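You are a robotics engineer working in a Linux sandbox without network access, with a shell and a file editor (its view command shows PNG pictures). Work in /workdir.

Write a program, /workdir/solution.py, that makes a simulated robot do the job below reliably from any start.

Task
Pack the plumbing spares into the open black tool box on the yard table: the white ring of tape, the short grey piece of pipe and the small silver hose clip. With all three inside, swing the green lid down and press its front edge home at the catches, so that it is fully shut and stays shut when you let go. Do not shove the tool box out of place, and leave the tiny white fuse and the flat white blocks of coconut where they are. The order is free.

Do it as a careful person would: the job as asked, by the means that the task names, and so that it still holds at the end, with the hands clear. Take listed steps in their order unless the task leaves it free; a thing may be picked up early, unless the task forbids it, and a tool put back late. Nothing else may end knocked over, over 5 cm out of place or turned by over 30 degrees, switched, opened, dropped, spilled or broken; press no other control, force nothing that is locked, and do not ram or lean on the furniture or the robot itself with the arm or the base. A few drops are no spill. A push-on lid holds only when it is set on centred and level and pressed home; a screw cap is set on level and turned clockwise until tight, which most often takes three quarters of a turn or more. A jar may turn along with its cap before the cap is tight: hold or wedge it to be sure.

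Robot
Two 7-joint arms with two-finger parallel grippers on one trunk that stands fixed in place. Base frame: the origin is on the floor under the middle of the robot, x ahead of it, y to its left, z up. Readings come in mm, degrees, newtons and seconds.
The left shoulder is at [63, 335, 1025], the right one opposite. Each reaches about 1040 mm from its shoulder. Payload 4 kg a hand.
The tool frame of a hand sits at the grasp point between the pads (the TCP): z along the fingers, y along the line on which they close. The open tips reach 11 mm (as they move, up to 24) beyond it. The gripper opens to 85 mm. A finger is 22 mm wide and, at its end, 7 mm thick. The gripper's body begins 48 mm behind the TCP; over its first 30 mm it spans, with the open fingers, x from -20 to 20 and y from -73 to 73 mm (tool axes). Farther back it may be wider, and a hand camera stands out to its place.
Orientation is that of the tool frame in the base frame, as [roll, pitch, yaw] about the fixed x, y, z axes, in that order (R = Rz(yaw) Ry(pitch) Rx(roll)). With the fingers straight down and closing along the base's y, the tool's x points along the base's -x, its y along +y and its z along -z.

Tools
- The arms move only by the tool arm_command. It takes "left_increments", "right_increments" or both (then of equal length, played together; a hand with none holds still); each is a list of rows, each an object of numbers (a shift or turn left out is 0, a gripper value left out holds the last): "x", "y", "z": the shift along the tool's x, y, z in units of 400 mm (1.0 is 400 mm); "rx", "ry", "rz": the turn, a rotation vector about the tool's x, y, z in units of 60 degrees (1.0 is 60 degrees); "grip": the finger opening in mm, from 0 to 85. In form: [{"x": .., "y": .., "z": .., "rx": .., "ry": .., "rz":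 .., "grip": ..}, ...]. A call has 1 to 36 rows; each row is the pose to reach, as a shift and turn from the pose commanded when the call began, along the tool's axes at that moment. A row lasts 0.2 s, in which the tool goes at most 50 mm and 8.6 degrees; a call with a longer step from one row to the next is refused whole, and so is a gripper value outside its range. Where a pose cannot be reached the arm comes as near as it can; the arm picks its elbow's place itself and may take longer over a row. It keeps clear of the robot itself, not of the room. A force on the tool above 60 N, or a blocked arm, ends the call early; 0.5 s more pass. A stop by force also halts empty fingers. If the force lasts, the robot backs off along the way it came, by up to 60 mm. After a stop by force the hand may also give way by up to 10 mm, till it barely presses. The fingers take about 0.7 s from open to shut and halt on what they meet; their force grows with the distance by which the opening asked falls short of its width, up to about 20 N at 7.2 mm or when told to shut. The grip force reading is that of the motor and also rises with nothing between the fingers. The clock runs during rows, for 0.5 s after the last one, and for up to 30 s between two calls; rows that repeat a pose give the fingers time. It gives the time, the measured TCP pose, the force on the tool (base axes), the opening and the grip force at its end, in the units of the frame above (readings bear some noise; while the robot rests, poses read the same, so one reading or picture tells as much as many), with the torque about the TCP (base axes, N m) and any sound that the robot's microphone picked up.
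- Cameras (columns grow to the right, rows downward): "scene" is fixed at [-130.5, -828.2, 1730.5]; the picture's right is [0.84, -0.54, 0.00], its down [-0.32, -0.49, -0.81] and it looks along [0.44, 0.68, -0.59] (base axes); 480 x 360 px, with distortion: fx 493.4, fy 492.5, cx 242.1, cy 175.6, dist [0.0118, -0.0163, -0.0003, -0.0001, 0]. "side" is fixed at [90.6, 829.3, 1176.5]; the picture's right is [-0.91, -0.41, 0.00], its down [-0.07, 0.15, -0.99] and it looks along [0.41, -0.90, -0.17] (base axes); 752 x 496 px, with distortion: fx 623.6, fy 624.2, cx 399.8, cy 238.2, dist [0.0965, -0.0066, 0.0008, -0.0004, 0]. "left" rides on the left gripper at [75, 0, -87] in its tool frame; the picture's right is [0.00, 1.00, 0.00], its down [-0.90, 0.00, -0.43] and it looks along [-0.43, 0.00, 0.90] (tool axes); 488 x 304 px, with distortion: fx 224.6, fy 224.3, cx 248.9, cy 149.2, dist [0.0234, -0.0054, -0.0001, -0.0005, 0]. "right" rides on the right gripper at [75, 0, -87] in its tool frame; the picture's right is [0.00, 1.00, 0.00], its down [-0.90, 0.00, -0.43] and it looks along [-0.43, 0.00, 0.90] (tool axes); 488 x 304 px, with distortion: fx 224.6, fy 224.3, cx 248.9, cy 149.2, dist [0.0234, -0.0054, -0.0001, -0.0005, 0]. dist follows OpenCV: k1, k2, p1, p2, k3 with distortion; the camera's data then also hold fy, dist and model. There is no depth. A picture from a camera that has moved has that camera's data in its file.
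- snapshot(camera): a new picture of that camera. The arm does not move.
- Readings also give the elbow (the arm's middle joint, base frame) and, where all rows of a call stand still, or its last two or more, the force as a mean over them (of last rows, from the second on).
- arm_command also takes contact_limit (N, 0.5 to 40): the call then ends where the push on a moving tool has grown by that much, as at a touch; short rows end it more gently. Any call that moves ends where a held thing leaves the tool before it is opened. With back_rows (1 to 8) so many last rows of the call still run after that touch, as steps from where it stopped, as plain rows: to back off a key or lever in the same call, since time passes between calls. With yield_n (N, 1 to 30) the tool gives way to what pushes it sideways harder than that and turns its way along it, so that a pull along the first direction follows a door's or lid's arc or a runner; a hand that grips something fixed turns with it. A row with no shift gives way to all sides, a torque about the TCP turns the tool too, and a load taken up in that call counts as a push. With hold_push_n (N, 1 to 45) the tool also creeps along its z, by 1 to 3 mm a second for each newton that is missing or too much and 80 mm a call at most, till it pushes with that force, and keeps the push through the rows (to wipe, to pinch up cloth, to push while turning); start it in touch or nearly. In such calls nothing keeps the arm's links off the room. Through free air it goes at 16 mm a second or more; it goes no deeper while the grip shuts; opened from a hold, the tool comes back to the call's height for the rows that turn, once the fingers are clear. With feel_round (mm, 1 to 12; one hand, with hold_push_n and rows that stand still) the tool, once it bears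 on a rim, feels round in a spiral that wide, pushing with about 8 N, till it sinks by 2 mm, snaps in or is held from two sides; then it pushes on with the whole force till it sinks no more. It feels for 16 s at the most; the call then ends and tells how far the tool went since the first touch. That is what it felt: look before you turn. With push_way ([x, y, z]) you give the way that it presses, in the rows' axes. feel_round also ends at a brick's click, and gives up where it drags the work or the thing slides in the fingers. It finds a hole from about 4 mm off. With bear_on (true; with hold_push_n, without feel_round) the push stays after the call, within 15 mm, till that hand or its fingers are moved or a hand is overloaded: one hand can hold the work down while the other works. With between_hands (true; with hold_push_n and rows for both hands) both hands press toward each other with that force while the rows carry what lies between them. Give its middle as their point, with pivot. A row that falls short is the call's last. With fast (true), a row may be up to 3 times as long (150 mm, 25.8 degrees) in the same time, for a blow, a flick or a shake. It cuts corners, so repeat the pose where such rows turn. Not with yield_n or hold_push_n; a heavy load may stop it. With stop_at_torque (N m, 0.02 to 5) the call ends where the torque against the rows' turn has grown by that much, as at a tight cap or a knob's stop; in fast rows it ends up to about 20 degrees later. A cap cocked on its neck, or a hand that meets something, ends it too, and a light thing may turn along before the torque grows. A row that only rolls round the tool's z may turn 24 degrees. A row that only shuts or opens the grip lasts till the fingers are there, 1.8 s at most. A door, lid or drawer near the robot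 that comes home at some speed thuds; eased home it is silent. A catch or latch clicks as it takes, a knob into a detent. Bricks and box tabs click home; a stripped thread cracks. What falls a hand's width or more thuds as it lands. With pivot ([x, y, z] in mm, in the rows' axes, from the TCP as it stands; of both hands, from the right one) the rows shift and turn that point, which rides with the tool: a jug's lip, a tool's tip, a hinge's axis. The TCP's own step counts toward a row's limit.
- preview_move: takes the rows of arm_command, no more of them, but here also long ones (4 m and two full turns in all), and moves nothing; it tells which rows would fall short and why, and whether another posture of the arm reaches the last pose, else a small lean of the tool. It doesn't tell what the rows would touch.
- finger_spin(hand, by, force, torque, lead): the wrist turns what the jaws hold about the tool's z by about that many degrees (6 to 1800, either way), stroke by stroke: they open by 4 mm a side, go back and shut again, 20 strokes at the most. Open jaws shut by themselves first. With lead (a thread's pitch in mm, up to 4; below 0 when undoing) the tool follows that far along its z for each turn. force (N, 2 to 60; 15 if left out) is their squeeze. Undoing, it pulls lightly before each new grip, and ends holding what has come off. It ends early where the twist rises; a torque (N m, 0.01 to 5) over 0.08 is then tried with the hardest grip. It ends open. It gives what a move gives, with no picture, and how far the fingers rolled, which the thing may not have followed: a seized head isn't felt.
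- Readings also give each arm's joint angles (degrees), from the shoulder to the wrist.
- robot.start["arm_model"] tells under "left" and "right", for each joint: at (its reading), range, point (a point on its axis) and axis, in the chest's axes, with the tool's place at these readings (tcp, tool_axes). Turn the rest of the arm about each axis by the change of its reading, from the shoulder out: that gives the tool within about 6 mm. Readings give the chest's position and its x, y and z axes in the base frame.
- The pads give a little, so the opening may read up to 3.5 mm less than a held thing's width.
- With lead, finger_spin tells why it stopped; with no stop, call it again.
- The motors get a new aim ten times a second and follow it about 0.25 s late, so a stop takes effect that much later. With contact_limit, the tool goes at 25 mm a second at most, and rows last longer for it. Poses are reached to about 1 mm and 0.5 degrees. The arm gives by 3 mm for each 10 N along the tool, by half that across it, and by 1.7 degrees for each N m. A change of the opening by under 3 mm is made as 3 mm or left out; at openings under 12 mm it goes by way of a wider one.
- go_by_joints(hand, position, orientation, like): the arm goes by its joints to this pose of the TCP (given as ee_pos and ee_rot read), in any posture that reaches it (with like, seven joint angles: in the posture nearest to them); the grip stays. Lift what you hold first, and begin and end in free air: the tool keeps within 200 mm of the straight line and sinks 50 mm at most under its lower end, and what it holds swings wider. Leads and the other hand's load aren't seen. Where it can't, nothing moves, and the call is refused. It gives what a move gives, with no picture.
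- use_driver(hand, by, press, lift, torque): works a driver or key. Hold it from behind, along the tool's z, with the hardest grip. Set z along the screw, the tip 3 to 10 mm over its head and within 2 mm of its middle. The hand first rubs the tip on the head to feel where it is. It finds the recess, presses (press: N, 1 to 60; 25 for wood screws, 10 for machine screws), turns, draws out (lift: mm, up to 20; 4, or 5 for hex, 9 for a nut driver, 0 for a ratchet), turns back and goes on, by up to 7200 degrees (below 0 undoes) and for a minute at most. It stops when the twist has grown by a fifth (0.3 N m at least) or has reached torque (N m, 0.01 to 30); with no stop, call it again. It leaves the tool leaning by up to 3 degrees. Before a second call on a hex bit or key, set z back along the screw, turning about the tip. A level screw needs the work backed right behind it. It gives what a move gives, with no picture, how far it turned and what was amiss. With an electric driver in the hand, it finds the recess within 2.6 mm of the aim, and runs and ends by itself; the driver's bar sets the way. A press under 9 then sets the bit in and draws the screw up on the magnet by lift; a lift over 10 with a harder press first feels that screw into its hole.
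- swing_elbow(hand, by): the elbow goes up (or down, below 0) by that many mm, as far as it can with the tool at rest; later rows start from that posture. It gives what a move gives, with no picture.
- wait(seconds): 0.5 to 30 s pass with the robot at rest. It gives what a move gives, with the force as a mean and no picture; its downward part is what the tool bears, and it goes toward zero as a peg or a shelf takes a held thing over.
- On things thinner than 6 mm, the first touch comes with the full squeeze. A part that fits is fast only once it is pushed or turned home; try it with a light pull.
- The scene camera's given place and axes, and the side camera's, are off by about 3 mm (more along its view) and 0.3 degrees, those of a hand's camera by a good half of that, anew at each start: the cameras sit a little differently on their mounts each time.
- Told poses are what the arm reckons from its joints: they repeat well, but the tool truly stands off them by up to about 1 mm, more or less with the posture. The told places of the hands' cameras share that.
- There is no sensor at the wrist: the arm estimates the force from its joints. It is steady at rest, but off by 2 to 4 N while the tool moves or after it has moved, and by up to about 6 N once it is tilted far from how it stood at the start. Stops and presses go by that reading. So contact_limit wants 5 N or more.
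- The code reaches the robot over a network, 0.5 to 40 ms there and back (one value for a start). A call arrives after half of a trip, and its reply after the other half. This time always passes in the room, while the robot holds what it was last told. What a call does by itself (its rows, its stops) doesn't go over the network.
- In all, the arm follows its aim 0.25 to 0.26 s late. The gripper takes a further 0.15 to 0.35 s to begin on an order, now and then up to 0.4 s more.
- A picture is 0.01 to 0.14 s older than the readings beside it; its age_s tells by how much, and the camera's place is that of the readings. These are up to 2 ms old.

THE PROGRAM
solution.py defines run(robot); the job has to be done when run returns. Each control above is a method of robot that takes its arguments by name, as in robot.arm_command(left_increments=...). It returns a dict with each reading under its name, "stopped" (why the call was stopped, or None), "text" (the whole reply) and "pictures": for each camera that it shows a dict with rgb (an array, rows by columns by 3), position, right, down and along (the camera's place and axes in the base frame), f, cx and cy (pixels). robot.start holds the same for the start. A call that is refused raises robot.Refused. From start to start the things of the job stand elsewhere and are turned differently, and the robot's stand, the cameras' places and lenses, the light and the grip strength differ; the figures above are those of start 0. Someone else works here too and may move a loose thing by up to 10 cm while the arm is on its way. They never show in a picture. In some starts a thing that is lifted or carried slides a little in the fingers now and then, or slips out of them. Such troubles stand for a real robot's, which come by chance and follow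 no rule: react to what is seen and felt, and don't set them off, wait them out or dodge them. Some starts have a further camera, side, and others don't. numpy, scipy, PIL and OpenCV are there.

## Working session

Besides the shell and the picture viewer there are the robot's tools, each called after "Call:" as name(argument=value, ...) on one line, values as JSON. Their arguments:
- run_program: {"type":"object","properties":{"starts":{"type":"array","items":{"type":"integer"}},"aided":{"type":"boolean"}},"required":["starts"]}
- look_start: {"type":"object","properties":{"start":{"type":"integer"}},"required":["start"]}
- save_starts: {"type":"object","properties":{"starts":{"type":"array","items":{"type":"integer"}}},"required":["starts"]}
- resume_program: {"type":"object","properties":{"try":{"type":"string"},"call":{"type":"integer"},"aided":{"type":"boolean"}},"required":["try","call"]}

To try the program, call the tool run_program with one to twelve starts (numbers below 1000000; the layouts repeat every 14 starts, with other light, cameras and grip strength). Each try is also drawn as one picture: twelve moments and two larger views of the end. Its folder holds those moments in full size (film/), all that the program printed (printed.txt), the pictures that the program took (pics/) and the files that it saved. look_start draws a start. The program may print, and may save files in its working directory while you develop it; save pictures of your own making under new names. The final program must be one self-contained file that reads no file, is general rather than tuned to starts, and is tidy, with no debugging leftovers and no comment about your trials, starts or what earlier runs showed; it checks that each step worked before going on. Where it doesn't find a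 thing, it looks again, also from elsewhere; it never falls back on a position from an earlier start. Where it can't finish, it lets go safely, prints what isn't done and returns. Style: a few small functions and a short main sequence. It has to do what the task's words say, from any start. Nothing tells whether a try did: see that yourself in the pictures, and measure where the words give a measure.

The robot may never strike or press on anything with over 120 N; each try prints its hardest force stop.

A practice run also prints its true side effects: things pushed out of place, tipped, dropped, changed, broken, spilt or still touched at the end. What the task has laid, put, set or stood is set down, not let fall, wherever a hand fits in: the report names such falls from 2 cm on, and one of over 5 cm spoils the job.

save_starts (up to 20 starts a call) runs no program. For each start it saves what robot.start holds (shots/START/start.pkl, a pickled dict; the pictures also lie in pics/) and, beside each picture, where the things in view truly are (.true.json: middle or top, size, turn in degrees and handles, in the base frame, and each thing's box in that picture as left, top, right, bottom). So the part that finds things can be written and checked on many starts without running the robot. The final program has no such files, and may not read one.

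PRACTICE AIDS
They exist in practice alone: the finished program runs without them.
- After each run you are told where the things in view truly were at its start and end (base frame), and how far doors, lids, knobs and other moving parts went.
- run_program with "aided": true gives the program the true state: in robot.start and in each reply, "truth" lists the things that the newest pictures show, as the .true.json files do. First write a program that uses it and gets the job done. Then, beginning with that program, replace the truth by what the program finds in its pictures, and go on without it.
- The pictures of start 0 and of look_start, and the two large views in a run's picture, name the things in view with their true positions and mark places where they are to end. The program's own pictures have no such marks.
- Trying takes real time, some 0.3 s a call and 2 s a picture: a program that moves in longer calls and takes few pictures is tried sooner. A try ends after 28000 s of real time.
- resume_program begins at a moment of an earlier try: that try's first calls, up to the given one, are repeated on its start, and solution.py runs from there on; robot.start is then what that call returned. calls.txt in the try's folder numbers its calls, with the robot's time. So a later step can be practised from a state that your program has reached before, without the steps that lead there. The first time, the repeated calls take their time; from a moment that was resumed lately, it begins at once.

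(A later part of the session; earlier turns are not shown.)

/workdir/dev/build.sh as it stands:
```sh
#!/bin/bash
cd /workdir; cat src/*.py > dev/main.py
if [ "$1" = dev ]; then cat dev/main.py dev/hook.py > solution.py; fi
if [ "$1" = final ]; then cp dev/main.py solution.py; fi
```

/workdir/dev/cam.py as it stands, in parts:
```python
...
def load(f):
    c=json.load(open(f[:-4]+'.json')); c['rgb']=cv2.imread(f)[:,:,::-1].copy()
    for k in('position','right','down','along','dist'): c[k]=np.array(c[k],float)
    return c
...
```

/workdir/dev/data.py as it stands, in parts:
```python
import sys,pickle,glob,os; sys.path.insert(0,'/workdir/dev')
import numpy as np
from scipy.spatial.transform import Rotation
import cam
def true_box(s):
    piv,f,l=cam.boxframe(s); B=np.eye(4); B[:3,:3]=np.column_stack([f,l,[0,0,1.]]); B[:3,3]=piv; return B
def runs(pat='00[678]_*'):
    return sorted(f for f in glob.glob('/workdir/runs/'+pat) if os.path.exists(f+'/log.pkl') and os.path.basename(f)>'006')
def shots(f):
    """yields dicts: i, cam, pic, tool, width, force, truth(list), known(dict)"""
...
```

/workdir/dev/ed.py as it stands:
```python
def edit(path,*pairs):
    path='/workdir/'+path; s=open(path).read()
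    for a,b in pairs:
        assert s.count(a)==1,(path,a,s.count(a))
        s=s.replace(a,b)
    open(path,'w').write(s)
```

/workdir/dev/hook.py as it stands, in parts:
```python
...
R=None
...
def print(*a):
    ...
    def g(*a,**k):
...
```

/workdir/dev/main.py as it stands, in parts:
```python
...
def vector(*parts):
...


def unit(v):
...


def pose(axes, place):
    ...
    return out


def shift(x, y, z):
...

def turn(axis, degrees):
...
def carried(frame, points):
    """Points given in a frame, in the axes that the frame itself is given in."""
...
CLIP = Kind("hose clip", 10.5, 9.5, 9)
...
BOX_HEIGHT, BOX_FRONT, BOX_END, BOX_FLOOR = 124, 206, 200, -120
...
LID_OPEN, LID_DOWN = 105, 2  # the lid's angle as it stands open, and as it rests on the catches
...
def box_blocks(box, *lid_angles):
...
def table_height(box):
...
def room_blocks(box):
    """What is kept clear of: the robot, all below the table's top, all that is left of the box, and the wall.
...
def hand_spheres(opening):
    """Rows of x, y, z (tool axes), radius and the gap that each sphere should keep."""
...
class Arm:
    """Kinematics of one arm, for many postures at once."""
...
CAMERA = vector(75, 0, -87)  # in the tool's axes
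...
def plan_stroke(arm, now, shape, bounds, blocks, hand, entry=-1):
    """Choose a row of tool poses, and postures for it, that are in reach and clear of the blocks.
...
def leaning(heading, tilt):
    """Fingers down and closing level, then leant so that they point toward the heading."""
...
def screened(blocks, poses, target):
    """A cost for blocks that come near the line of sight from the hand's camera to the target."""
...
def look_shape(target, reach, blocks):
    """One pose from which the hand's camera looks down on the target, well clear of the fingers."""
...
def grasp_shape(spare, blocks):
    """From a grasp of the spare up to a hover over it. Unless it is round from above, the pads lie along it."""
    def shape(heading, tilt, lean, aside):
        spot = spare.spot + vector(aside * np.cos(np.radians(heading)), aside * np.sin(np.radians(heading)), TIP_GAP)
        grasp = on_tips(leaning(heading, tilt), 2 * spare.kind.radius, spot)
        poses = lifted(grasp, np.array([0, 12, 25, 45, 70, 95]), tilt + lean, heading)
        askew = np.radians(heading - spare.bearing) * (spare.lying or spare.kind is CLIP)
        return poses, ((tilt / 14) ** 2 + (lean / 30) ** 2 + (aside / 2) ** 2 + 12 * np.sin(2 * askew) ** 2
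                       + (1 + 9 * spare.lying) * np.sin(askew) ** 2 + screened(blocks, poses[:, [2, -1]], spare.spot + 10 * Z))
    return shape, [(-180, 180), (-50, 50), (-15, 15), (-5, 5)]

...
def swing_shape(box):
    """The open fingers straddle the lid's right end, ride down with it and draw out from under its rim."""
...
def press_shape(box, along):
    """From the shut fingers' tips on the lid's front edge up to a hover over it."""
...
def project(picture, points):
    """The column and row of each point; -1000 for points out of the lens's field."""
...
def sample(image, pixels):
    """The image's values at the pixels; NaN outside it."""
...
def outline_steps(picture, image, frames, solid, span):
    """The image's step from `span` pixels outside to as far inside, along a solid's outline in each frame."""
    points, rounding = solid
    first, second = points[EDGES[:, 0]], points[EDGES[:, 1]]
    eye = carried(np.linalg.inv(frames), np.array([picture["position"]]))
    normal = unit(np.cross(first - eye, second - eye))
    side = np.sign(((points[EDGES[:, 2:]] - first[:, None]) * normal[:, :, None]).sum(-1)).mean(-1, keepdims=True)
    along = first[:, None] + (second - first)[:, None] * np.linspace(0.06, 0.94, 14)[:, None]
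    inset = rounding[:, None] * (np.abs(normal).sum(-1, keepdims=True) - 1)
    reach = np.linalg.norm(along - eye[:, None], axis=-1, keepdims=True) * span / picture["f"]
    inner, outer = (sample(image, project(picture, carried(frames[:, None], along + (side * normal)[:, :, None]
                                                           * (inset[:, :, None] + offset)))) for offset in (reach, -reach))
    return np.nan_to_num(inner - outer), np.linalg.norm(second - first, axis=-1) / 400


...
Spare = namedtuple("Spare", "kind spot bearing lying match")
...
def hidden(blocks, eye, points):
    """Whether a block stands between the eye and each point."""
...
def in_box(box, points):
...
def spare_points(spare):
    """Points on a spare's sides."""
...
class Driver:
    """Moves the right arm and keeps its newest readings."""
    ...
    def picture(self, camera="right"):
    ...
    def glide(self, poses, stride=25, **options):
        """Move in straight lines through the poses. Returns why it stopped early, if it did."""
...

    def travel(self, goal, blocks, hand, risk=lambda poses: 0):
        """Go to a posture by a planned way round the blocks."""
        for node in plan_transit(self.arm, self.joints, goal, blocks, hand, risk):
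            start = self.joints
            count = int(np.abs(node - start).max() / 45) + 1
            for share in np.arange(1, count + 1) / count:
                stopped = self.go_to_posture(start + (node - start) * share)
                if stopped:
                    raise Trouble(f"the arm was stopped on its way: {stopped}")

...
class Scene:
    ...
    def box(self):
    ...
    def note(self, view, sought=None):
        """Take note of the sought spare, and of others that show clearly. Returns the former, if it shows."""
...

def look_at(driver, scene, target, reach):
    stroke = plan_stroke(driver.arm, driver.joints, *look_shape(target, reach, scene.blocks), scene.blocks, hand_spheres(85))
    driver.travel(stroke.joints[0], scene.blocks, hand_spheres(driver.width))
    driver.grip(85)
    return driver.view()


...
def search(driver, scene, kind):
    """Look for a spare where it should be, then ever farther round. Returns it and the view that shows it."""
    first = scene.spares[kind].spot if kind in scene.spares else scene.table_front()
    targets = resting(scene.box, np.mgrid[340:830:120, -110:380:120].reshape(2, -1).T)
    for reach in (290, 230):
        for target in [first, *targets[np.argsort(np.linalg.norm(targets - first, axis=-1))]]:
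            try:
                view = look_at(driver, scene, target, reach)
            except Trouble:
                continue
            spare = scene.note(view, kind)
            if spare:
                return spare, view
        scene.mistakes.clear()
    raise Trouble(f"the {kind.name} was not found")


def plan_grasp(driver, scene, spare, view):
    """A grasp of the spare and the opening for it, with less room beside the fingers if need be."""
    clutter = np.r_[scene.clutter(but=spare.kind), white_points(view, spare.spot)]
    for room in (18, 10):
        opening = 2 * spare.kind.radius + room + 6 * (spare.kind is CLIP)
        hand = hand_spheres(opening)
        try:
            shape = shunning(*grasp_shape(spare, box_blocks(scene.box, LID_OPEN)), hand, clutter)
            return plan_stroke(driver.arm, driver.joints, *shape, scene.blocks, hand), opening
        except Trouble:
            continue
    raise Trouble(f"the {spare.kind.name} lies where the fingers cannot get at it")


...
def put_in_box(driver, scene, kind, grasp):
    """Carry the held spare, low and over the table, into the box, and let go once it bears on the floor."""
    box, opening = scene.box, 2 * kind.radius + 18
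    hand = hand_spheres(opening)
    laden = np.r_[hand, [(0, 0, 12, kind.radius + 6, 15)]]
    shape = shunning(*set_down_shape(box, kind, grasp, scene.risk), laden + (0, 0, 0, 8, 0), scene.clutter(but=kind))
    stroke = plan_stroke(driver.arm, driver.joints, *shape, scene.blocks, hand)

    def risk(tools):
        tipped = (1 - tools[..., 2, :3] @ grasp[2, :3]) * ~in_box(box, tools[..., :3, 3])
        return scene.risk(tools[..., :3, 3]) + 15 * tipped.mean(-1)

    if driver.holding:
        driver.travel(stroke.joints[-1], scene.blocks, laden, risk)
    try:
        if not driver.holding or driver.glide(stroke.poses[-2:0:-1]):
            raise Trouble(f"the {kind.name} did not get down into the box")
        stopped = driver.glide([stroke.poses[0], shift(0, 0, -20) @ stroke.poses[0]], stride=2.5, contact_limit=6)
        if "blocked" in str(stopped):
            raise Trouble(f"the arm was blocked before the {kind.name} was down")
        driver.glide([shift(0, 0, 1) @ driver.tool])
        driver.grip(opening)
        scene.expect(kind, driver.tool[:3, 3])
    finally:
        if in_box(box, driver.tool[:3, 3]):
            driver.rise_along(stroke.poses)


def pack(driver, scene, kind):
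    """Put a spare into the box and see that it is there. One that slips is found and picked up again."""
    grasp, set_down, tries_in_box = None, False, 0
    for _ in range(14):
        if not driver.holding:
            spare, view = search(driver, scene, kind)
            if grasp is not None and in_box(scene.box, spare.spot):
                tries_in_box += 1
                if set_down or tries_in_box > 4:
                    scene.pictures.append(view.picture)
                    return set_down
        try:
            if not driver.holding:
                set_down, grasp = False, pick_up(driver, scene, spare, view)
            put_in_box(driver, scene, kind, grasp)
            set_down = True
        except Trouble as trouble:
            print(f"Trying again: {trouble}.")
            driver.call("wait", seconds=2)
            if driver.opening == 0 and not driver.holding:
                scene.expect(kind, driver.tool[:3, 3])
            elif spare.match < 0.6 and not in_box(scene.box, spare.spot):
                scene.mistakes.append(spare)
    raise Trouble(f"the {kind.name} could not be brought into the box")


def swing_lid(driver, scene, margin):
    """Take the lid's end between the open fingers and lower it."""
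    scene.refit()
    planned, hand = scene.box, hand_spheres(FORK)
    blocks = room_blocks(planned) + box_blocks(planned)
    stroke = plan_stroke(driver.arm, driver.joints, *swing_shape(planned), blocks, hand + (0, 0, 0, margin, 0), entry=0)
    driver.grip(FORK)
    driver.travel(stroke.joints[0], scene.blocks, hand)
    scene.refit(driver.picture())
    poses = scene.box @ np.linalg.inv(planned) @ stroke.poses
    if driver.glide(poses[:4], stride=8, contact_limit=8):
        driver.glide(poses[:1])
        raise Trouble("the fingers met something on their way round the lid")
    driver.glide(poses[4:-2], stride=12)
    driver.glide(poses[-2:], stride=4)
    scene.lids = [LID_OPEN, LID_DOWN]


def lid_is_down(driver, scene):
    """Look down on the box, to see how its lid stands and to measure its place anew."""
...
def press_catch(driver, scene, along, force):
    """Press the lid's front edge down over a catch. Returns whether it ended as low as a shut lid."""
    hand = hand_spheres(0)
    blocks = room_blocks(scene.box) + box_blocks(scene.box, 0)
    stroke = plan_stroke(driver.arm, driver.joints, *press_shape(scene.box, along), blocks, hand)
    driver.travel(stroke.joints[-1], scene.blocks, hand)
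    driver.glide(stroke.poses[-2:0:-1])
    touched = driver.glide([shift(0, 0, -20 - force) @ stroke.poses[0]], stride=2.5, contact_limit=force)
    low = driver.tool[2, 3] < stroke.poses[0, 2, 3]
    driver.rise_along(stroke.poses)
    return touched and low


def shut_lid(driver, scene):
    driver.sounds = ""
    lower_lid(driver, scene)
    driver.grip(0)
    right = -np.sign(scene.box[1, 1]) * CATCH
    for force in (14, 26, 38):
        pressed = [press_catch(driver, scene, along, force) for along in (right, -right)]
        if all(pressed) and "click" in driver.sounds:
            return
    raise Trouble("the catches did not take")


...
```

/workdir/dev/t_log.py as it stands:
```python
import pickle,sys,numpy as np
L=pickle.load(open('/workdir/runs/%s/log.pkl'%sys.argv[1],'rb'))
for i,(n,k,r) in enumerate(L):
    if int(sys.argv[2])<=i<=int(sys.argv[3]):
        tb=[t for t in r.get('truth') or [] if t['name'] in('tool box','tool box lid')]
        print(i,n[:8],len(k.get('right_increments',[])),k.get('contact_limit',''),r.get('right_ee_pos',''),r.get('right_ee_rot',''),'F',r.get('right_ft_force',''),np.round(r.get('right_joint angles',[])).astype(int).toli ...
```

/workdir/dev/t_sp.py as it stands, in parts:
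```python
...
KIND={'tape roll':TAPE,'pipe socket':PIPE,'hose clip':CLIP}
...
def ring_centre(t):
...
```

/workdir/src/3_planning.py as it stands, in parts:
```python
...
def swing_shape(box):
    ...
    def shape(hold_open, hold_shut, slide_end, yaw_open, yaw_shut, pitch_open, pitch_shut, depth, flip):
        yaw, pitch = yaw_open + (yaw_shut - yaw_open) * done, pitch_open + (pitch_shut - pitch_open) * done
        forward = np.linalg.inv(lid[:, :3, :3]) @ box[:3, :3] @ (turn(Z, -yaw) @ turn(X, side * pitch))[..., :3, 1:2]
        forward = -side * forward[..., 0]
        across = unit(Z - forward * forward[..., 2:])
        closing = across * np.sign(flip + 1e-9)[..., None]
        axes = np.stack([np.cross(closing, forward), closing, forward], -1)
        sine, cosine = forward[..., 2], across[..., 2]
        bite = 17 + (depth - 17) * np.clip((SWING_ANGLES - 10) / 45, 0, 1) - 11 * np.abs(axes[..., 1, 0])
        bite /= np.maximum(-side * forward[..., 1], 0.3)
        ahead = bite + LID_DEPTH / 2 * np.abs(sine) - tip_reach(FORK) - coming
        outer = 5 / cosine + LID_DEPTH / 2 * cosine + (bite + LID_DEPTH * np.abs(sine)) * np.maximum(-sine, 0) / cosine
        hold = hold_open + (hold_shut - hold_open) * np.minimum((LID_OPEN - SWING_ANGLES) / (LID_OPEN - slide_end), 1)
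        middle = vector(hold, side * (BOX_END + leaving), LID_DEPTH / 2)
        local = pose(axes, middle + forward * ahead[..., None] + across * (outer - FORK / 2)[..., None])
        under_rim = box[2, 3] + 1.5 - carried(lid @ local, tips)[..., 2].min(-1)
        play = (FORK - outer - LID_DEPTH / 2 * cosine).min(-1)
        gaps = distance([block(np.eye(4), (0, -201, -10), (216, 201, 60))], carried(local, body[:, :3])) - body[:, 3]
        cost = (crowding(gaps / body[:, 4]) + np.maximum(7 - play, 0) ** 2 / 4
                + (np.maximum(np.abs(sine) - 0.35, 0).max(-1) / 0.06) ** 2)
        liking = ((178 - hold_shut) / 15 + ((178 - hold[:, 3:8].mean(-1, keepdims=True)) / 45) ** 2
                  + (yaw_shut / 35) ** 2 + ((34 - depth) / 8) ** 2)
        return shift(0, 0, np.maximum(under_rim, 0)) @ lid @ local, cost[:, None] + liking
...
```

```bash
cd /workdir/dev && OMP_NUM_THREADS=1 python t_log.py 022_start74 130 142 | cut -c1-200; tail -30 ../runs/022_start74/calls.txt | head -12 | cut -c1-150; python - <<'E'
import pickle,numpy as np
from scipy.spatial.transform import Rotation as R
L=pickle.load(open('/workdir/runs/022_start74/log.pkl','rb'))
from main import *
np.set_printoptions(precision=1,suppress=True)
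P=lambda r:pose(R.from_euler('xyz',r['right_ee_rot'],degrees=True).as_matrix(),r['right_ee_pos'])
last=None
for i,(n,k,r) in enumerate(L):
    if 130<i<142 and n=='arm_command' and 'x' in k['right_increments'][-1]:
        w=k['right_increments'][-1]; g=P(last)@pose(R.from_rotvec(np.array([w['rx'],w['ry'],w['rz']])*60,degrees=True).as_matrix(),np.array([w['x'],w['y'],w['z']])*400)
        print(i,'goal',g[:3,3],'err',P(r)[:3,3]-g[:3,3],R.from_matrix(P(r)[:3,:3]@g[:3,:3].T).as_rotvec(degrees=True))
    if 'right_ee_pos' in r: last=r
E
```

```text
130 go_by_jo 0  [769.5, 32.0, 935.7] [164.1, 21.6, 166.4] F [-0.2, 0.3, -1.1] [15, 61, -44, 42, 47, 61, 124] None [([679.0, 131.0, 781.0], 113.0)]
131 go_by_jo 0  [779.9, 15.9, 958.2] [153.0, 33.2, 162.8] F [-0.6, 1.1, 0.3] [8, 53, -40, 66, 57, 34, 109] None [([679.0, 131.0, 781.0], 113.0)]
132 go_by_jo 0  [797.0, -8.3, 1094.5] [143.4, 64.1, -178.0] F [-0.3, 0.7, -0.1] [-10, 46, -45, 80, 89, -3, 110] None [([679.0, 131.0, 781.0], 113.0)]
133 go_by_jo 0  [759.9, -67.6, 1085.4] [120.9, 68.6, 176.1] F [-1.7, 2.6, 1.1] [-20, 49, -38, 84, 94, -36, 112] None [([679.0, 131.0, 781.0], 113.0)]
134 go_by_jo 0  [670.0, -151.0, 1093.5] [87.7, 68.6, 159.7] F [-1.6, 2.5, -0.2] [-30, 51, -30, 88, 100, -68, 113] None [([679.0, 131.0, 781.0], 113.0)]
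135 arm_comm 12  [620.8, -187.8, 992.4] [-45.3, 70.8, 61.5] F [-2.8, 2.5, -0.1] [-22, 83, -32, 44, 124, -110, 132] None [([679.0, 131.0, 781.0], 113.0)]
136 snapshot 0    F  [] None [([679.0, 131.0, 781.0], 113.0)]
137 arm_comm 13 8 [590.4, -102.9, 1013.5] [-45.8, 71.3, 61.1] F [-1.6, 4.4, 0.5] [-19, 76, -33, 61, 122, -98, 139] None [([679.0, 131.0, 781.0], 113.0)]
138 arm_comm 33  [797.5, -34.6, 893.7] [99.3, 2.3, 170.4] F [-3.9, 1.6, 2.1] [-5, 80, -16, 40, 108, -71, 30] None [([679.0, 130.0, 781.0], 113.0)]
139 arm_comm 16  [820.3, -89.7, 890.8] [99.8, 2.5, 170.5] F [-2.1, 2.2, -0.5] [-8, 86, -13, 27, 110, -78, 23] None [([683.0, 121.0, 781.0], 112.0)]
140 go_by_jo 0  [762.5, -56.5, 937.3] [121.1, 2.9, -177.0] F [-1.6, 1.3, 0.3] [0, 72, -2, 29, 122, -85, 13] None [([683.0, 121.0, 781.0], 112.0)]
141 go_by_jo 0  [749.3, -50.7, 960.0] [143.0, 1.6, -177.8] F [-1.6, 0.1, -0.3] [7, 65, -1, 24, 144, -86, -4] None [([683.0, 121.0, 781.0], 112.0)]
142 go_by_jo 0  [695.5, -1.5, 998.2] [154.5, -0.9, -177.6] F [-1.2, 1.9, -0.4] [18, 59, 6, 24, 150, -92, -15] None [([683.0, 121.0, 781.0], 112.0)]
132 310.0 s go_by_joints
133 312.4 s go_by_joints
134 314.8 s go_by_joints
135 317.7 s arm_command
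136 317.8 s snapshot
137 323.0 s arm_command
138 330.1 s arm_command
139 333.9 s arm_command
140 338.4 s go_by_joints
141 340.2 s go_by_joints
142 341.5 s go_by_joints
143 343.0 s go_by_joints
135 goal [ 620.2 -188.4  993. ] err [ 0.6  0.6 -0.6] [ 0.4 -0.1 -0.2]
137 goal [ 591.1 -103.6 1013.3] err [-0.7  0.7  0.2] [-0.1  0.   0.2]
138 goal [797.2 -34.1 892.5] err [ 0.3 -0.5  1.2] [0.2 0.2 0.1]
139 goal [820.6 -89.4 892.5] err [-0.3 -0.3 -1.7] [-0.3  0.1  0.1]
```

```bash
cd /workdir/dev && cat > drag1.py <<'E'

def run(robot):
    d=Driver(robot); d.opening=76; T=d.tool
    tb=lambda:[(t['centre'],t.get('now')) for t in d.reply['truth'] if t['name'].startswith('tool box')]
    u=vector(23.4,-55.3,0)/60
    print(tb())
    for a,z in ((0,UP),(8,UP),(16,UP),(25,UP),(60,UP)):
        d.glide([shift(*(u*a+Z*z))@T],stride=STRIDE); print(a,d.reply['right_ee_pos'],d.reply['right_ft_force'],tb())
E
(cat main.py; echo "UP,STRIDE=3,4"; cat drag1.py) > ../solution.py
```

```text
(no output)
```

Call:
resume_program(try="022_start74", call=138, aided=true)

```text
start 74: the program ran to its end; ended at 338 s after 5 calls; force stops 0; side effects: none; picture: runs/023_start74/film.png
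truly, at the start (base frame, mm): tape roll middle [351.0, 28.0, 726.0], turned -178.0 degrees; tool box middle [679.0, 131.0, 781.0], turned 113.0 degrees; pipe socket middle [448.0, 96.0, 735.0], turned -19.0 degrees; hose clip middle [463.0, 5.0, 724.0], turned 18.0 degrees; tool box lid middle [519.0, 62.0, 937.0], turned to 105.0 degrees (shut 0.0, open 105.0); coconut piece middle [438.0, 250.0, 728.0], turned -173.0 degrees; coconut piece middle [438.0, 180.0, 728.0], turned -164.0 degrees; coconut piece middle [358.0, 250.0, 728.0], turned -167.0 degrees; coconut piece middle [358.0, 180.0, 728.0], turned 167.0 degrees
truly, at the end (base frame, mm): tape roll middle [715.0, 64.0, 730.0], turned 46.0 degrees; tool box middle [679.0, 128.0, 781.0], turned 112.0 degrees; pipe socket middle [746.0, 105.0, 737.0], turned 161.0 degrees; hose clip middle [686.0, 126.0, 728.0], turned -41.0 degrees; tool box lid middle [680.0, 129.0, 887.0], turned to -0.0 degrees (shut 0.0, open 105.0)
truly, parts that move: tool box lid turns from 0 (shut) to 105 (open) degrees: 105 at the start, -0 to 105 on the way, -0 at the end
[([678.0, 130.0, 781.0], None), ([676.0, 128.0, 896.0], 4.9)]
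0 [797.5, -34.6, 894.5] [-3.1, 3.1, -2.3] [([678.0, 130.0, 781.0], None), ([676.0, 128.0, 896.0], 5.0)]
8 [799.9, -42.1, 896.7] [-2.6, 4.1, -3.8] [([678.0, 129.0, 781.0], None), ([676.0, 128.0, 896.0], 5.1)]
16 [803.1, -49.3, 896.6] [-3.2, 2.3, -0.6] [([679.0, 128.0, 781.0], None), ([680.0, 129.0, 887.0], -0.0)]
25 [807.6, -58.4, 896.7] [-1.1, 2.5, -0.2] [([679.0, 128.0, 781.0], None), ([680.0, 129.0, 887.0], -0.0)]
60 [821.6, -90.4, 896.7] [-1.9, 2.2, -0.9] [([679.0, 128.0, 781.0], None), ([680.0, 129.0, 887.0], -0.0)]
```

```bash
cd /workdir/dev && python - <<'E'
from ed import edit
edit('src/3_planning.py',("under_rim = box[2, 3] + 1.5 -","under_rim = box[2, 3] + 4 -"))
E
for s in 78 74 61; do echo == $s; grep -B4 -A9 Trying ../runs/022_start$s/dev.txt | cut -c1-230; done; grep -c "hardest\|thud" ../runs/02[012]*/dev.txt | grep -v ":0"
```

```text
== 78
[67]   low p 0.82 (593,-130) e1
[71] picked w 27.2 z 720.0 tilt 14
    plan cost 8.8 9s n8
  [73] 158s go_by [544.8, -70.3, 1045.1] F [0.4, 0.7, -2.3] w 0.0 JOINT DEV 24 {'stopped': 'stopped (right hand): the held thing left the tool; the commanded pose is now the measured one', 'heard': 'thud', 'stopped (right hand)': 
Trying again: the arm was stopped on its way: stopped (right hand): the held thing left the tool; the commanded pose is now the measured one.
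[80]   see p 0.84 (530,-58) e2
[86]   see p 0.86 (529,-58) e2
[88]   low p 0.88 (530,-57) e1
[92] picked w 26.0 z 720.0 tilt 5
    plan cost 7.8 8s n8
[107]   see t 0.94 (807,-57) e0 | pL 0.75 (848,-55) e3
[112]   see h 0.80 (411,-168) e2
[118]   see h 0.75 (410,-169) e3
[120]   low h 0.83 (411,-168) e2
== 74
[22]   see t 0.90 (355,28) e4 | h 0.77 (463,4) e3
[24]   low t 0.85 (354,28) e3
[28] picked w 47.5 z 719.8 tilt 2
  [29] 64s go_by [410.5, 14.6, 912.6] F [-0.3, 0.2, -0.2] w 31.2  {'stopped': 'stopped (right hand): the held thing left the tool; the commanded pose is now the measured one', 'heard': 'thud', 'stopped (right hand)': 'the held thi
Trying again: the arm was stopped on its way: stopped (right hand): the held thing left the tool; the commanded pose is now the measured one.
[36]   see t 0.90 (411,12) e3 | p 0.84 (451,95) e3 | h 0.67 (466,5) e7
[42]   see t 0.93 (412,13) e4 | h 0.81 (462,4) e2
[44]   low t 0.83 (410,13) e2
[48] picked w 45.5 z 719.8 tilt 1
[63]   see t 0.94 (720,66) e3
[68]   see p 0.86 (451,95) e3 | h 0.68 (463,5) e3
[74]   see p 0.88 (452,96) e4 | h 0.67 (463,5) e3
[76]   low p 0.86 (451,96) e3
[80] picked w 27.5 z 719.8 tilt 14
== 61
[87]   see h 0.54 (426,-0) e0
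[89]   low h 0.50 (428,0) e2
  [93] 182s arm_c [358.4, 2.5, 842.6] F [-0.4, 1.1, -1.6] w 0.0  {'stopped': 'stopped in row 7 (right hand): the held thing left the tool; the commanded pose is now the measured one'}
[93] picked w 0.0 z 719.4 tilt 20
Trying again: the hose clip did not get down into the box.
[100]   see h 0.61 (373,0) e1
[106]   see h 0.70 (372,1) e1
[108]   low h 0.60 (372,2) e2
[112] picked w 28.9 z 719.4 tilt 6
[127]   see t 0.94 (677,35) e1 | p 0.68 (691,-35) e1 | h 0.83 (627,-33) e2
[127] refit [-0.2  2.3 -0.6  0.3]
[133] refit [-0.3  2.6 -0.6 -0.1]
  [136] 274s arm_c [645.1, -238.5, 892.1] F [-1.1, 3.1, -0.1] w 76.2  {'heard': 'click'}
    plan cost 5.3 3s n1
../runs/020_start62/dev.txt:1
../runs/021_start64/dev.txt:70
../runs/022_start74/dev.txt:1
../runs/022_start78/dev.txt:1
```

```bash
cd /workdir/dev && bash build.sh none && cat > t_near.py <<'E'
from t_sp import *
import pickle
np.set_printoptions(precision=0,suppress=True)
F={}
for f in runs('01[123]*'): F.setdefault(int(f.split('start')[1])%14,f)
rng=np.random.default_rng(int(sys.argv[1]))
for s in map(int,sys.argv[2:]):
    f=F[s]; L=pickle.load(open(f+'/log.pkl','rb')); start=L[0][2]; arm=Arm(start,'right')
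    S=[x for x in shots(f) if x['cam'] in('left','right')]; box=true_box(s)
    blocks=room_blocks(box)+box_blocks(box,105); now=np.array(start['right_joint angles']); out=[]
    for name,kind in KIND.items():
        c,ly=ring_centre(S[3]['known'][name]); loc=carried(np.linalg.inv(box),c[None])[0]
        gap=rng.uniform(5,25)+kind.radius
        new=6-gap if loc[0]<0 else 206+gap
        if abs(new-loc[0])>100: out.append('-'); continue
        loc[0]=new; c=carried(box,loc[None])[0]; sp=Spare(kind,c,rng.uniform(0,360),False,1); res='FAIL'
        for room in (18,10):
            op=2*kind.radius+room+6*(kind is CLIP)
            try: g=plan_stroke(arm,now,*grasp_shape(sp,box_blocks(box,105)),blocks,hand_spheres(op))
            except Trouble: continue
            eye=carried(g.poses[[2,-1]],CAMERA[None])[:,0]
            res='room%d c%.1f tilt %.0f ray %s hid %s'%(room,g.cost,np.degrees(np.arccos(-g.poses[0,2,2])),100*unit(c-eye)[:,2],[int(hidden(box_blocks(box,105),e,c[None]+5*Z)[0]) for e in eye]); break
        out.append('%s gap%.0f %s'%(name[0],gap-kind.radius,res))
    print(s,' | '.join(out),flush=True)
E
export OMP_NUM_THREADS=1; (timeout 570 python t_near.py 0 0 2 4 6 8 10 12 > /tmp/a.txt & timeout 570 python t_near.py 1 1 3 5 7 9 11 13 > /tmp/b.txt; wait); cat /tmp/a.txt /tmp/b.txt
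```

```text
0 - | p gap10 room18 c13.8 tilt 47 ray [-33. -46.] hid [0, 0] | h gap5 room18 c21.4 tilt 50 ray [-30. -47.] hid [0, 0]
2 - | p gap17 room18 c12.5 tilt 45 ray [-37. -50.] hid [0, 0] | h gap16 room18 c14.2 tilt 48 ray [-32. -46.] hid [0, 0]
4 - | - | -
6 - | - | h gap9 room18 c18.4 tilt 20 ray [-69. -79.] hid [0, 0]
8 - | p gap11 room18 c13.8 tilt 47 ray [-34. -48.] hid [0, 0] | -
10 t gap7 room18 c2.4 tilt 18 ray [-71. -81.] hid [0, 0] | p gap18 room18 c2.3 tilt 17 ray [-73. -82.] hid [0, 0] | -
12 - | p gap25 room18 c2.2 tilt 15 ray [-75. -84.] hid [0, 0] | h gap18 room18 c4.8 tilt 20 ray [-69. -79.] hid [0, 0]
1 t gap15 room18 c1.9 tilt 15 ray [-74. -83.] hid [0, 0] | p gap8 room18 c4.3 tilt 20 ray [-69. -78.] hid [0, 0] | -
3 t gap13 room18 c11.4 tilt 43 ray [-39. -53.] hid [0, 0] | - | h gap16 room18 c13.7 tilt 47 ray [-33. -46.] hid [0, 0]
5 - | p gap16 room18 c12.7 tilt 45 ray [-36. -50.] hid [0, 0] | h gap21 room18 c16.6 tilt 46 ray [-36. -54.] hid [0, 0]
7 - | p gap8 room18 c14.2 tilt 48 ray [-32. -47.] hid [0, 0] | -
9 - | - | -
11 t gap15 room18 c1.8 tilt 14 ray [-75. -84.] hid [0, 0] | p gap24 room18 c2.0 tilt 15 ray [-75. -84.] hid [0, 0] | -
13 - | p gap8 room18 c4.1 tilt 20 ray [-69. -79.] hid [0, 0] | h gap15 room18 c11.5 tilt 22 ray [-67. -77.] hid [0, 0]
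```

```bash
cd /workdir/dev && cat t_slips.py | head -30; OMP_NUM_THREADS=1 python t_slips.py | cut -c1-200 | tail -30
```

```text
from data import *
import sys
R=lambda r:Rotation.from_euler('xyz',r['right_ee_rot'],degrees=True).as_matrix()
for f in runs(sys.argv[1]):
    L=pickle.load(open(f+'/log.pkl','rb')); prev=None; known={}
    for i,(n,k,r) in enumerate(L):
        for t in r.get('truth') or []: known[t['name']]=t
        if 'right_ee_pos' not in r: continue
        if n=='arm_command' and k['right_increments']==[{'grip':0.0}] and r['right_gripper_width']>8: w=r['right_gripper_width']; g=r; kn=dict(known)
        if 'left the tool' in str(r.get('stopped')):
            nm='tape roll' if w>40 else 'pipe socket' if w>25 else 'hose clip'
            land=next((t for _,_,q in L[i+1:] for t in q.get('truth') or [] if t['name']==nm and np.abs(np.subtract(t['centre'],kn[nm]['centre'])).max()>0.01 and t['centre'][2]<760),None)
            tip=np.degrees(np.arccos(min(1,R(r)[2]@R(g)[2]))); d=np.subtract(r['right_ee_pos'],prev['right_ee_pos'])
            print(os.path.basename(f),nm[:4],'wasTilt',round(kn[nm]['tilt']),n[:3],'h%.0f tip%.0f'%(r['right_ee_pos'][2]-720,tip),'leg',d.round(),'%.1fs'%(r['time']-prev['time']),land and 'moved %.0f tilt %.0f'%(np.hypot(*np.subtract(land['centre'],r['right_ee_pos'])[:2]),land['tilt']))
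        prev=rTraceback (most recent call last):
  File "/workdir/dev/t_slips.py", line 4, in <module>
    for f in runs(sys.argv[1]):
                  ~~~~~~~~^^^
IndexError: list index out of range
```

```bash
cd /workdir/dev && OMP_NUM_THREADS=1 python t_slips.py '0[012]*' | cut -c1-200 | tail -30
```

```text
006_start8 hose wasTilt 0 arm h90 tip2 leg [  23.   38. -117.] 2.5s moved 120 tilt 95
007_start2 pipe wasTilt 0 go_ h225 tip23 leg [ 4.  7. 34.] 1.4s moved 272 tilt 3
007_start8 pipe wasTilt 1 go_ h162 tip7 leg [-103.   34.   41.] 9.6s moved 84 tilt 87
007_start8 pipe wasTilt 1 arm h162 tip7 leg [ 0.  0. -0.] 0.4s moved 84 tilt 90
008_start16 pipe wasTilt 0 go_ h306 tip25 leg [ 67. -71. -75.] 1.8s moved 93 tilt 3
008_start26 hose wasTilt 0 arm h121 tip1 leg [ 6. -7. 96.] 1.9s moved 14 tilt 0
010_start38 pipe wasTilt 90 go_ h134 tip8 leg [  5. -21.   4.] 1.4s moved 79 tilt 90
010_start39 pipe wasTilt 0 arm h120 tip1 leg [-4. -2. 95.] 1.8s moved 1 tilt 0
010_start39 tape wasTilt 0 arm h117 tip0 leg [ 1.  0. 94.] 2.1s moved 9 tilt 0
015_start40 pipe wasTilt 0 go_ h120 tip1 leg [ 1. 12.  0.] 1.8s moved 148 tilt 90
015_start40 hose wasTilt 0 go_ h135 tip4 leg [-5. 88. 15.] 2.1s moved 4 tilt 0
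015_start40 hose wasTilt 0 go_ h120 tip0 leg [-0. -0. -0.] 1.3s moved 11 tilt 0
016_start44 pipe wasTilt 0 go_ h173 tip9 leg [-10.  31.  50.] 4.5s moved 130 tilt 90
016_start45 pipe wasTilt 0 go_ h232 tip18 leg [  6. -22. 112.] 4.2s moved 595 tilt 90
016_start48 tape wasTilt 0 go_ h129 tip1 leg [32. -2. 12.] 2.0s moved 20 tilt 0
016_start49 tape wasTilt 0 arm h89 tip0 leg [-2. -0. 66.] 1.3s moved 3 tilt 0
016_start49 pipe wasTilt 0 go_ h214 tip6 leg [ 11. -55.  92.] 4.0s moved 6 tilt 0
020_start62 pipe wasTilt 0 go_ h130 tip1 leg [ 48. -21.  10.] 2.7s moved 28 tilt 0
022_start61 pipe wasTilt 0 arm h123 tip0 leg [-67.   3.  95.] 1.8s moved 335 tilt 0
022_start74 tape wasTilt 0 go_ h193 tip7 leg [ 46. -14.  75.] 11.4s moved 3 tilt 0
022_start78 pipe wasTilt 0 go_ h325 tip7 leg [16. -1. 18.] 1.2s moved 19 tilt 0
```

```bash
cd /workdir/dev && python - <<'E'
from ed import edit
edit('src/7_job.py',("elif spare.match < 0.6 and not in_box(scene.box, spare.spot):","elif spare.match < 0.6 and (grasp is None or not in_box(scene.box, spare.spot)):"))
E
awk 'length>120 {print FILENAME":"FNR": "$0}' ../src/*.py; python -m pyflakes main.py 2>&1 | head
```

```text
../src/3_planning.py:127:         poses = shift(*target) @ leaning(heading, tilt) @ turn(Z, spin) @ pose(np.eye(3), -CAMERA - away[..., None] * sight)
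../src/3_planning.py:129:         return poses, screened(blocks, poses, target) + 12 * slant + ((away - reach) / 40) ** 2 + ((spin - heading) / 25) ** 2
../src/3_planning.py:141:                        + (1 + 9 * spare.lying) * np.sin(askew) ** 2 + screened(blocks, poses[:, [2, -1]], spare.spot + 10 * Z))
../src/4_vision.py:21:     pixels = flat * (1 + k1 * spread + k2 * spread ** 2) * (picture["f"], picture["fy"]) + (picture["cx"], picture["cy"])
../src/4_vision.py:50:                                                            * (inset[:, :, None] + offset)))) for offset in (reach, -reach))
../src/5_spares.py:127:     samples = np.concatenate([vector(spots[:, 0], spots[:, 1], bearing) for bearing in (range(0, 180, 20) if lying else [0])])
../src/5_spares.py:193:     ring = carried(turn(Z, np.arange(0, 360, 15)), vector([[reach], [reach / 2]], 0, np.arange(4, spare.kind.height + 2, 5)).reshape(-1, 3))
../src/7_job.py:31:         return np.concatenate([np.zeros((0, 3))] + [spare_points(spare) for spare in self.spares.values() if spare.kind is not but])
../src/7_job.py:42:         return vector(carried(self.box, vector([0, BOX_FRONT], 0, 0))[:, 0].min() - 140, self.place[1], table_height(self.box))
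../src/7_job.py:46:     stroke = plan_stroke(driver.arm, driver.joints, *look_shape(target, reach, scene.blocks), scene.blocks, hand_spheres(85))
python3.13: No module named pyflakes
```

```bash
cd /workdir/dev && python - <<'E'
from ed import edit
edit('src/3_planning.py',
("""        poses = shift(*target) @ leaning(heading, tilt) @ turn(Z, spin) @ pose(np.eye(3), -CAMERA - away[..., None] * sight)
""","""        backed_off = pose(np.eye(3), -CAMERA - away[..., None] * sight)
        poses = shift(*target) @ leaning(heading, tilt) @ turn(Z, spin) @ backed_off
"""),
("""        return poses, screened(blocks, poses, target) + 12 * slant + ((away - reach) / 40) ** 2 + ((spin - heading) / 25) ** 2
""","""        liking = 12 * slant + ((away - reach) / 40) ** 2 + ((spin - heading) / 25) ** 2
        return poses, liking + screened(blocks, poses, target)
"""),
("""        return poses, ((tilt / 14) ** 2 + (lean / 30) ** 2 + (aside / 2) ** 2 + 12 * np.sin(2 * askew) ** 2
                       + (1 + 9 * spare.lying) * np.sin(askew) ** 2 + screened(blocks, poses[:, [2, -1]], spare.spot + 10 * Z))
""","""        liking = ((tilt / 14) ** 2 + (lean / 30) ** 2 + (aside / 2) ** 2
                  + 12 * np.sin(2 * askew) ** 2 + (1 + 9 * spare.lying) * np.sin(askew) ** 2)
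        return poses, liking + screened(blocks, poses[:, [2, -1]], spare.spot + 10 * Z)
"""))
edit('src/4_vision.py',
("""    pixels = flat * (1 + k1 * spread + k2 * spread ** 2) * (picture["f"], picture["fy"]) + (picture["cx"], picture["cy"])
""","""    bent = flat * (1 + k1 * spread + k2 * spread ** 2)
    pixels = bent * (picture["f"], picture["fy"]) + (picture["cx"], picture["cy"])
"""),
("""    inner, outer = (sample(image, project(picture, carried(frames[:, None], along + (side * normal)[:, :, None]
                                                           * (inset[:, :, None] + offset)))) for offset in (reach, -reach))
""","""    places = (along + (side * normal)[:, :, None] * (inset[:, :, None] + offset) for offset in (reach, -reach))
    inner, outer = (sample(image, project(picture, carried(frames[:, None], part))) for part in places)
"""))
edit('src/5_spares.py',
("""    samples = np.concatenate([vector(spots[:, 0], spots[:, 1], bearing) for bearing in (range(0, 180, 20) if lying else [0])])
""","""    bearings = range(0, 180, 20) if lying else [0]
    samples = np.concatenate([vector(spots[:, 0], spots[:, 1], bearing) for bearing in bearings])
"""),
("""    ring = carried(turn(Z, np.arange(0, 360, 15)), vector([[reach], [reach / 2]], 0, np.arange(4, spare.kind.height + 2, 5)).reshape(-1, 3))
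    return spare.spot + ring.reshape(-1, 3)
""","""    profile = vector([[reach], [reach / 2]], 0, np.arange(4, spare.kind.height + 2, 5)).reshape(-1, 3)
    return spare.spot + carried(turn(Z, np.arange(0, 360, 15)), profile).reshape(-1, 3)

"""))
edit('src/6_driver.py',
("""    def travel(self, goal""","""    def plan(self, shape_and_bounds, blocks, hand, entry=-1):
        return plan_stroke(self.arm, self.joints, *shape_and_bounds, blocks, hand, entry)

    def travel(self, goal"""))
edit('src/7_job.py',
("""        return np.concatenate([np.zeros((0, 3))] + [spare_points(spare) for spare in self.spares.values() if spare.kind is not but])
""","""        others = [spare_points(spare) for spare in self.spares.values() if spare.kind is not but]
        return np.concatenate([np.zeros((0, 3))] + others)
"""),
("""        return vector(carried(self.box, vector([0, BOX_FRONT], 0, 0))[:, 0].min() - 140, self.place[1], table_height(self.box))
""","""        near_side = carried(self.box, vector([0, BOX_FRONT], 0, 0))[:, 0].min()
        return vector(near_side - 140, self.place[1], table_height(self.box))
"""),
("plan_stroke(driver.arm, driver.joints, *look_shape(target, reach, scene.blocks), scene.blocks,","driver.plan(look_shape(target, reach, scene.blocks), scene.blocks,"),
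("plan_stroke(driver.arm, driver.joints, *shape, scene.blocks, hand), opening","driver.plan(shape, scene.blocks, hand), opening"),
("stroke = plan_stroke(driver.arm, driver.joints, *shape, scene.blocks, hand)","stroke = driver.plan(shape, scene.blocks, hand)"),
("plan_stroke(driver.arm, driver.joints, *swing_shape(planned),","driver.plan(swing_shape(planned),"),
("plan_stroke(driver.arm, driver.joints, *press_shape(scene.box, along),","driver.plan(press_shape(scene.box, along),"),
("""    driver.glide(poses[-2:], stride=4)
""","""    driver.glide([shift(*(poses[-1] - poses[-3])[:3, 3]) @ driver.tool], stride=4)
"""),
("""        try:
            swing_lid(driver, scene, margin)
        except Trouble as trouble:
            print(f"Trying again: {trouble}.")
        if lid_is_down(driver, scene):
""","""        attempt(swing_lid, driver, scene, margin)
        if attempt(lid_is_down, driver, scene):
"""),
("[press_catch(driver, scene, along, force) for along","[attempt(press_catch, driver, scene, along, force) for along"),
("""def look_at(driver""","""def attempt(step, *arguments):
    \"\"\"What the step returns, or None if it runs into trouble.\"\"\"
    try:
        return step(*arguments)
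    except Trouble as trouble:
        print(f"Trying again: {trouble}.")
        return None


def look_at(driver"""),
("""            try:
                view = look_at(driver, scene, target, reach)
            except Trouble:
                continue
            spare = scene.note(view, kind)
""","""            view = attempt(look_at, driver, scene, target, reach)
            spare = view and scene.note(view, kind)
"""))
E
bash build.sh dev; awk 'length>120 {print FILENAME":"FNR": "$0}' ../src/*.py; grep -n -B3 -A2 '^# ------' main.py | grep -v '^--$' | head -60
```

```text
19-    """A step did not work."""
20-
21-
22:# ---------------------------------------------------------------- geometry
23-
24-def vector(*parts):
79-    return samples[np.argmin(costs)], costs.min()
80-
81-
82:# ---------------------------------------------------------------- the box and the arm
83-
84-Kind = namedtuple("Kind", "name radius bore height")
205-        return tool, (distance(blocks, centres) - radii) / wanted
206-
207-
208:# ---------------------------------------------------------------- planning
209-
210-Stroke = namedtuple("Stroke", "poses joints cost")
410-    return shape, [(-60, 120), (0, 65), (-200, 200)]
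411-
412-
413:# ---------------------------------------------------------------- finding the box
414-
415-def corners(low, high, taper=0):
502-    return max(fits, key=lambda fit: fit[1])
503-
504-
505:# ---------------------------------------------------------------- finding the spares
506-
507-Spare = namedtuple("Spare", "kind spot bearing lying match")
698-    return spare.spot + carried(turn(Z, np.arange(0, 360, 15)), profile).reshape(-1, 3)
699-
700-
701:# ---------------------------------------------------------------- moving
702-
703-class Driver:
792-
793-
794-
795:# ---------------------------------------------------------------- the job
796-
797-class Scene:
```

```bash
cd /workdir/dev && python - <<'E'
from ed import edit
edit('src/7_job.py',("""        attempt(swing_lid, driver, scene, margin)
""","""        if scene.lids == [LID_OPEN]:
            attempt(swing_lid, driver, scene, margin)
"""))
s=open('/workdir/src/6_driver.py').read().rstrip('\n')+'\n\n'; open('/workdir/src/6_driver.py','w').write(s)
s=open('/workdir/src/7_job.py').read().lstrip('\n'); open('/workdir/src/7_job.py','w').write('\n'+s)
E
echo 1 > inject; bash build.sh dev; sed -n 788,796p main.py
```

```text
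    def park_left_arm(self):
        self.call("go_by_joints", hand="left", position=[330, 480, 1230], orientation=[180, 0, 180],
                  like=self.reply["left_joint angles"])


# ---------------------------------------------------------------- the job

class Scene:
```

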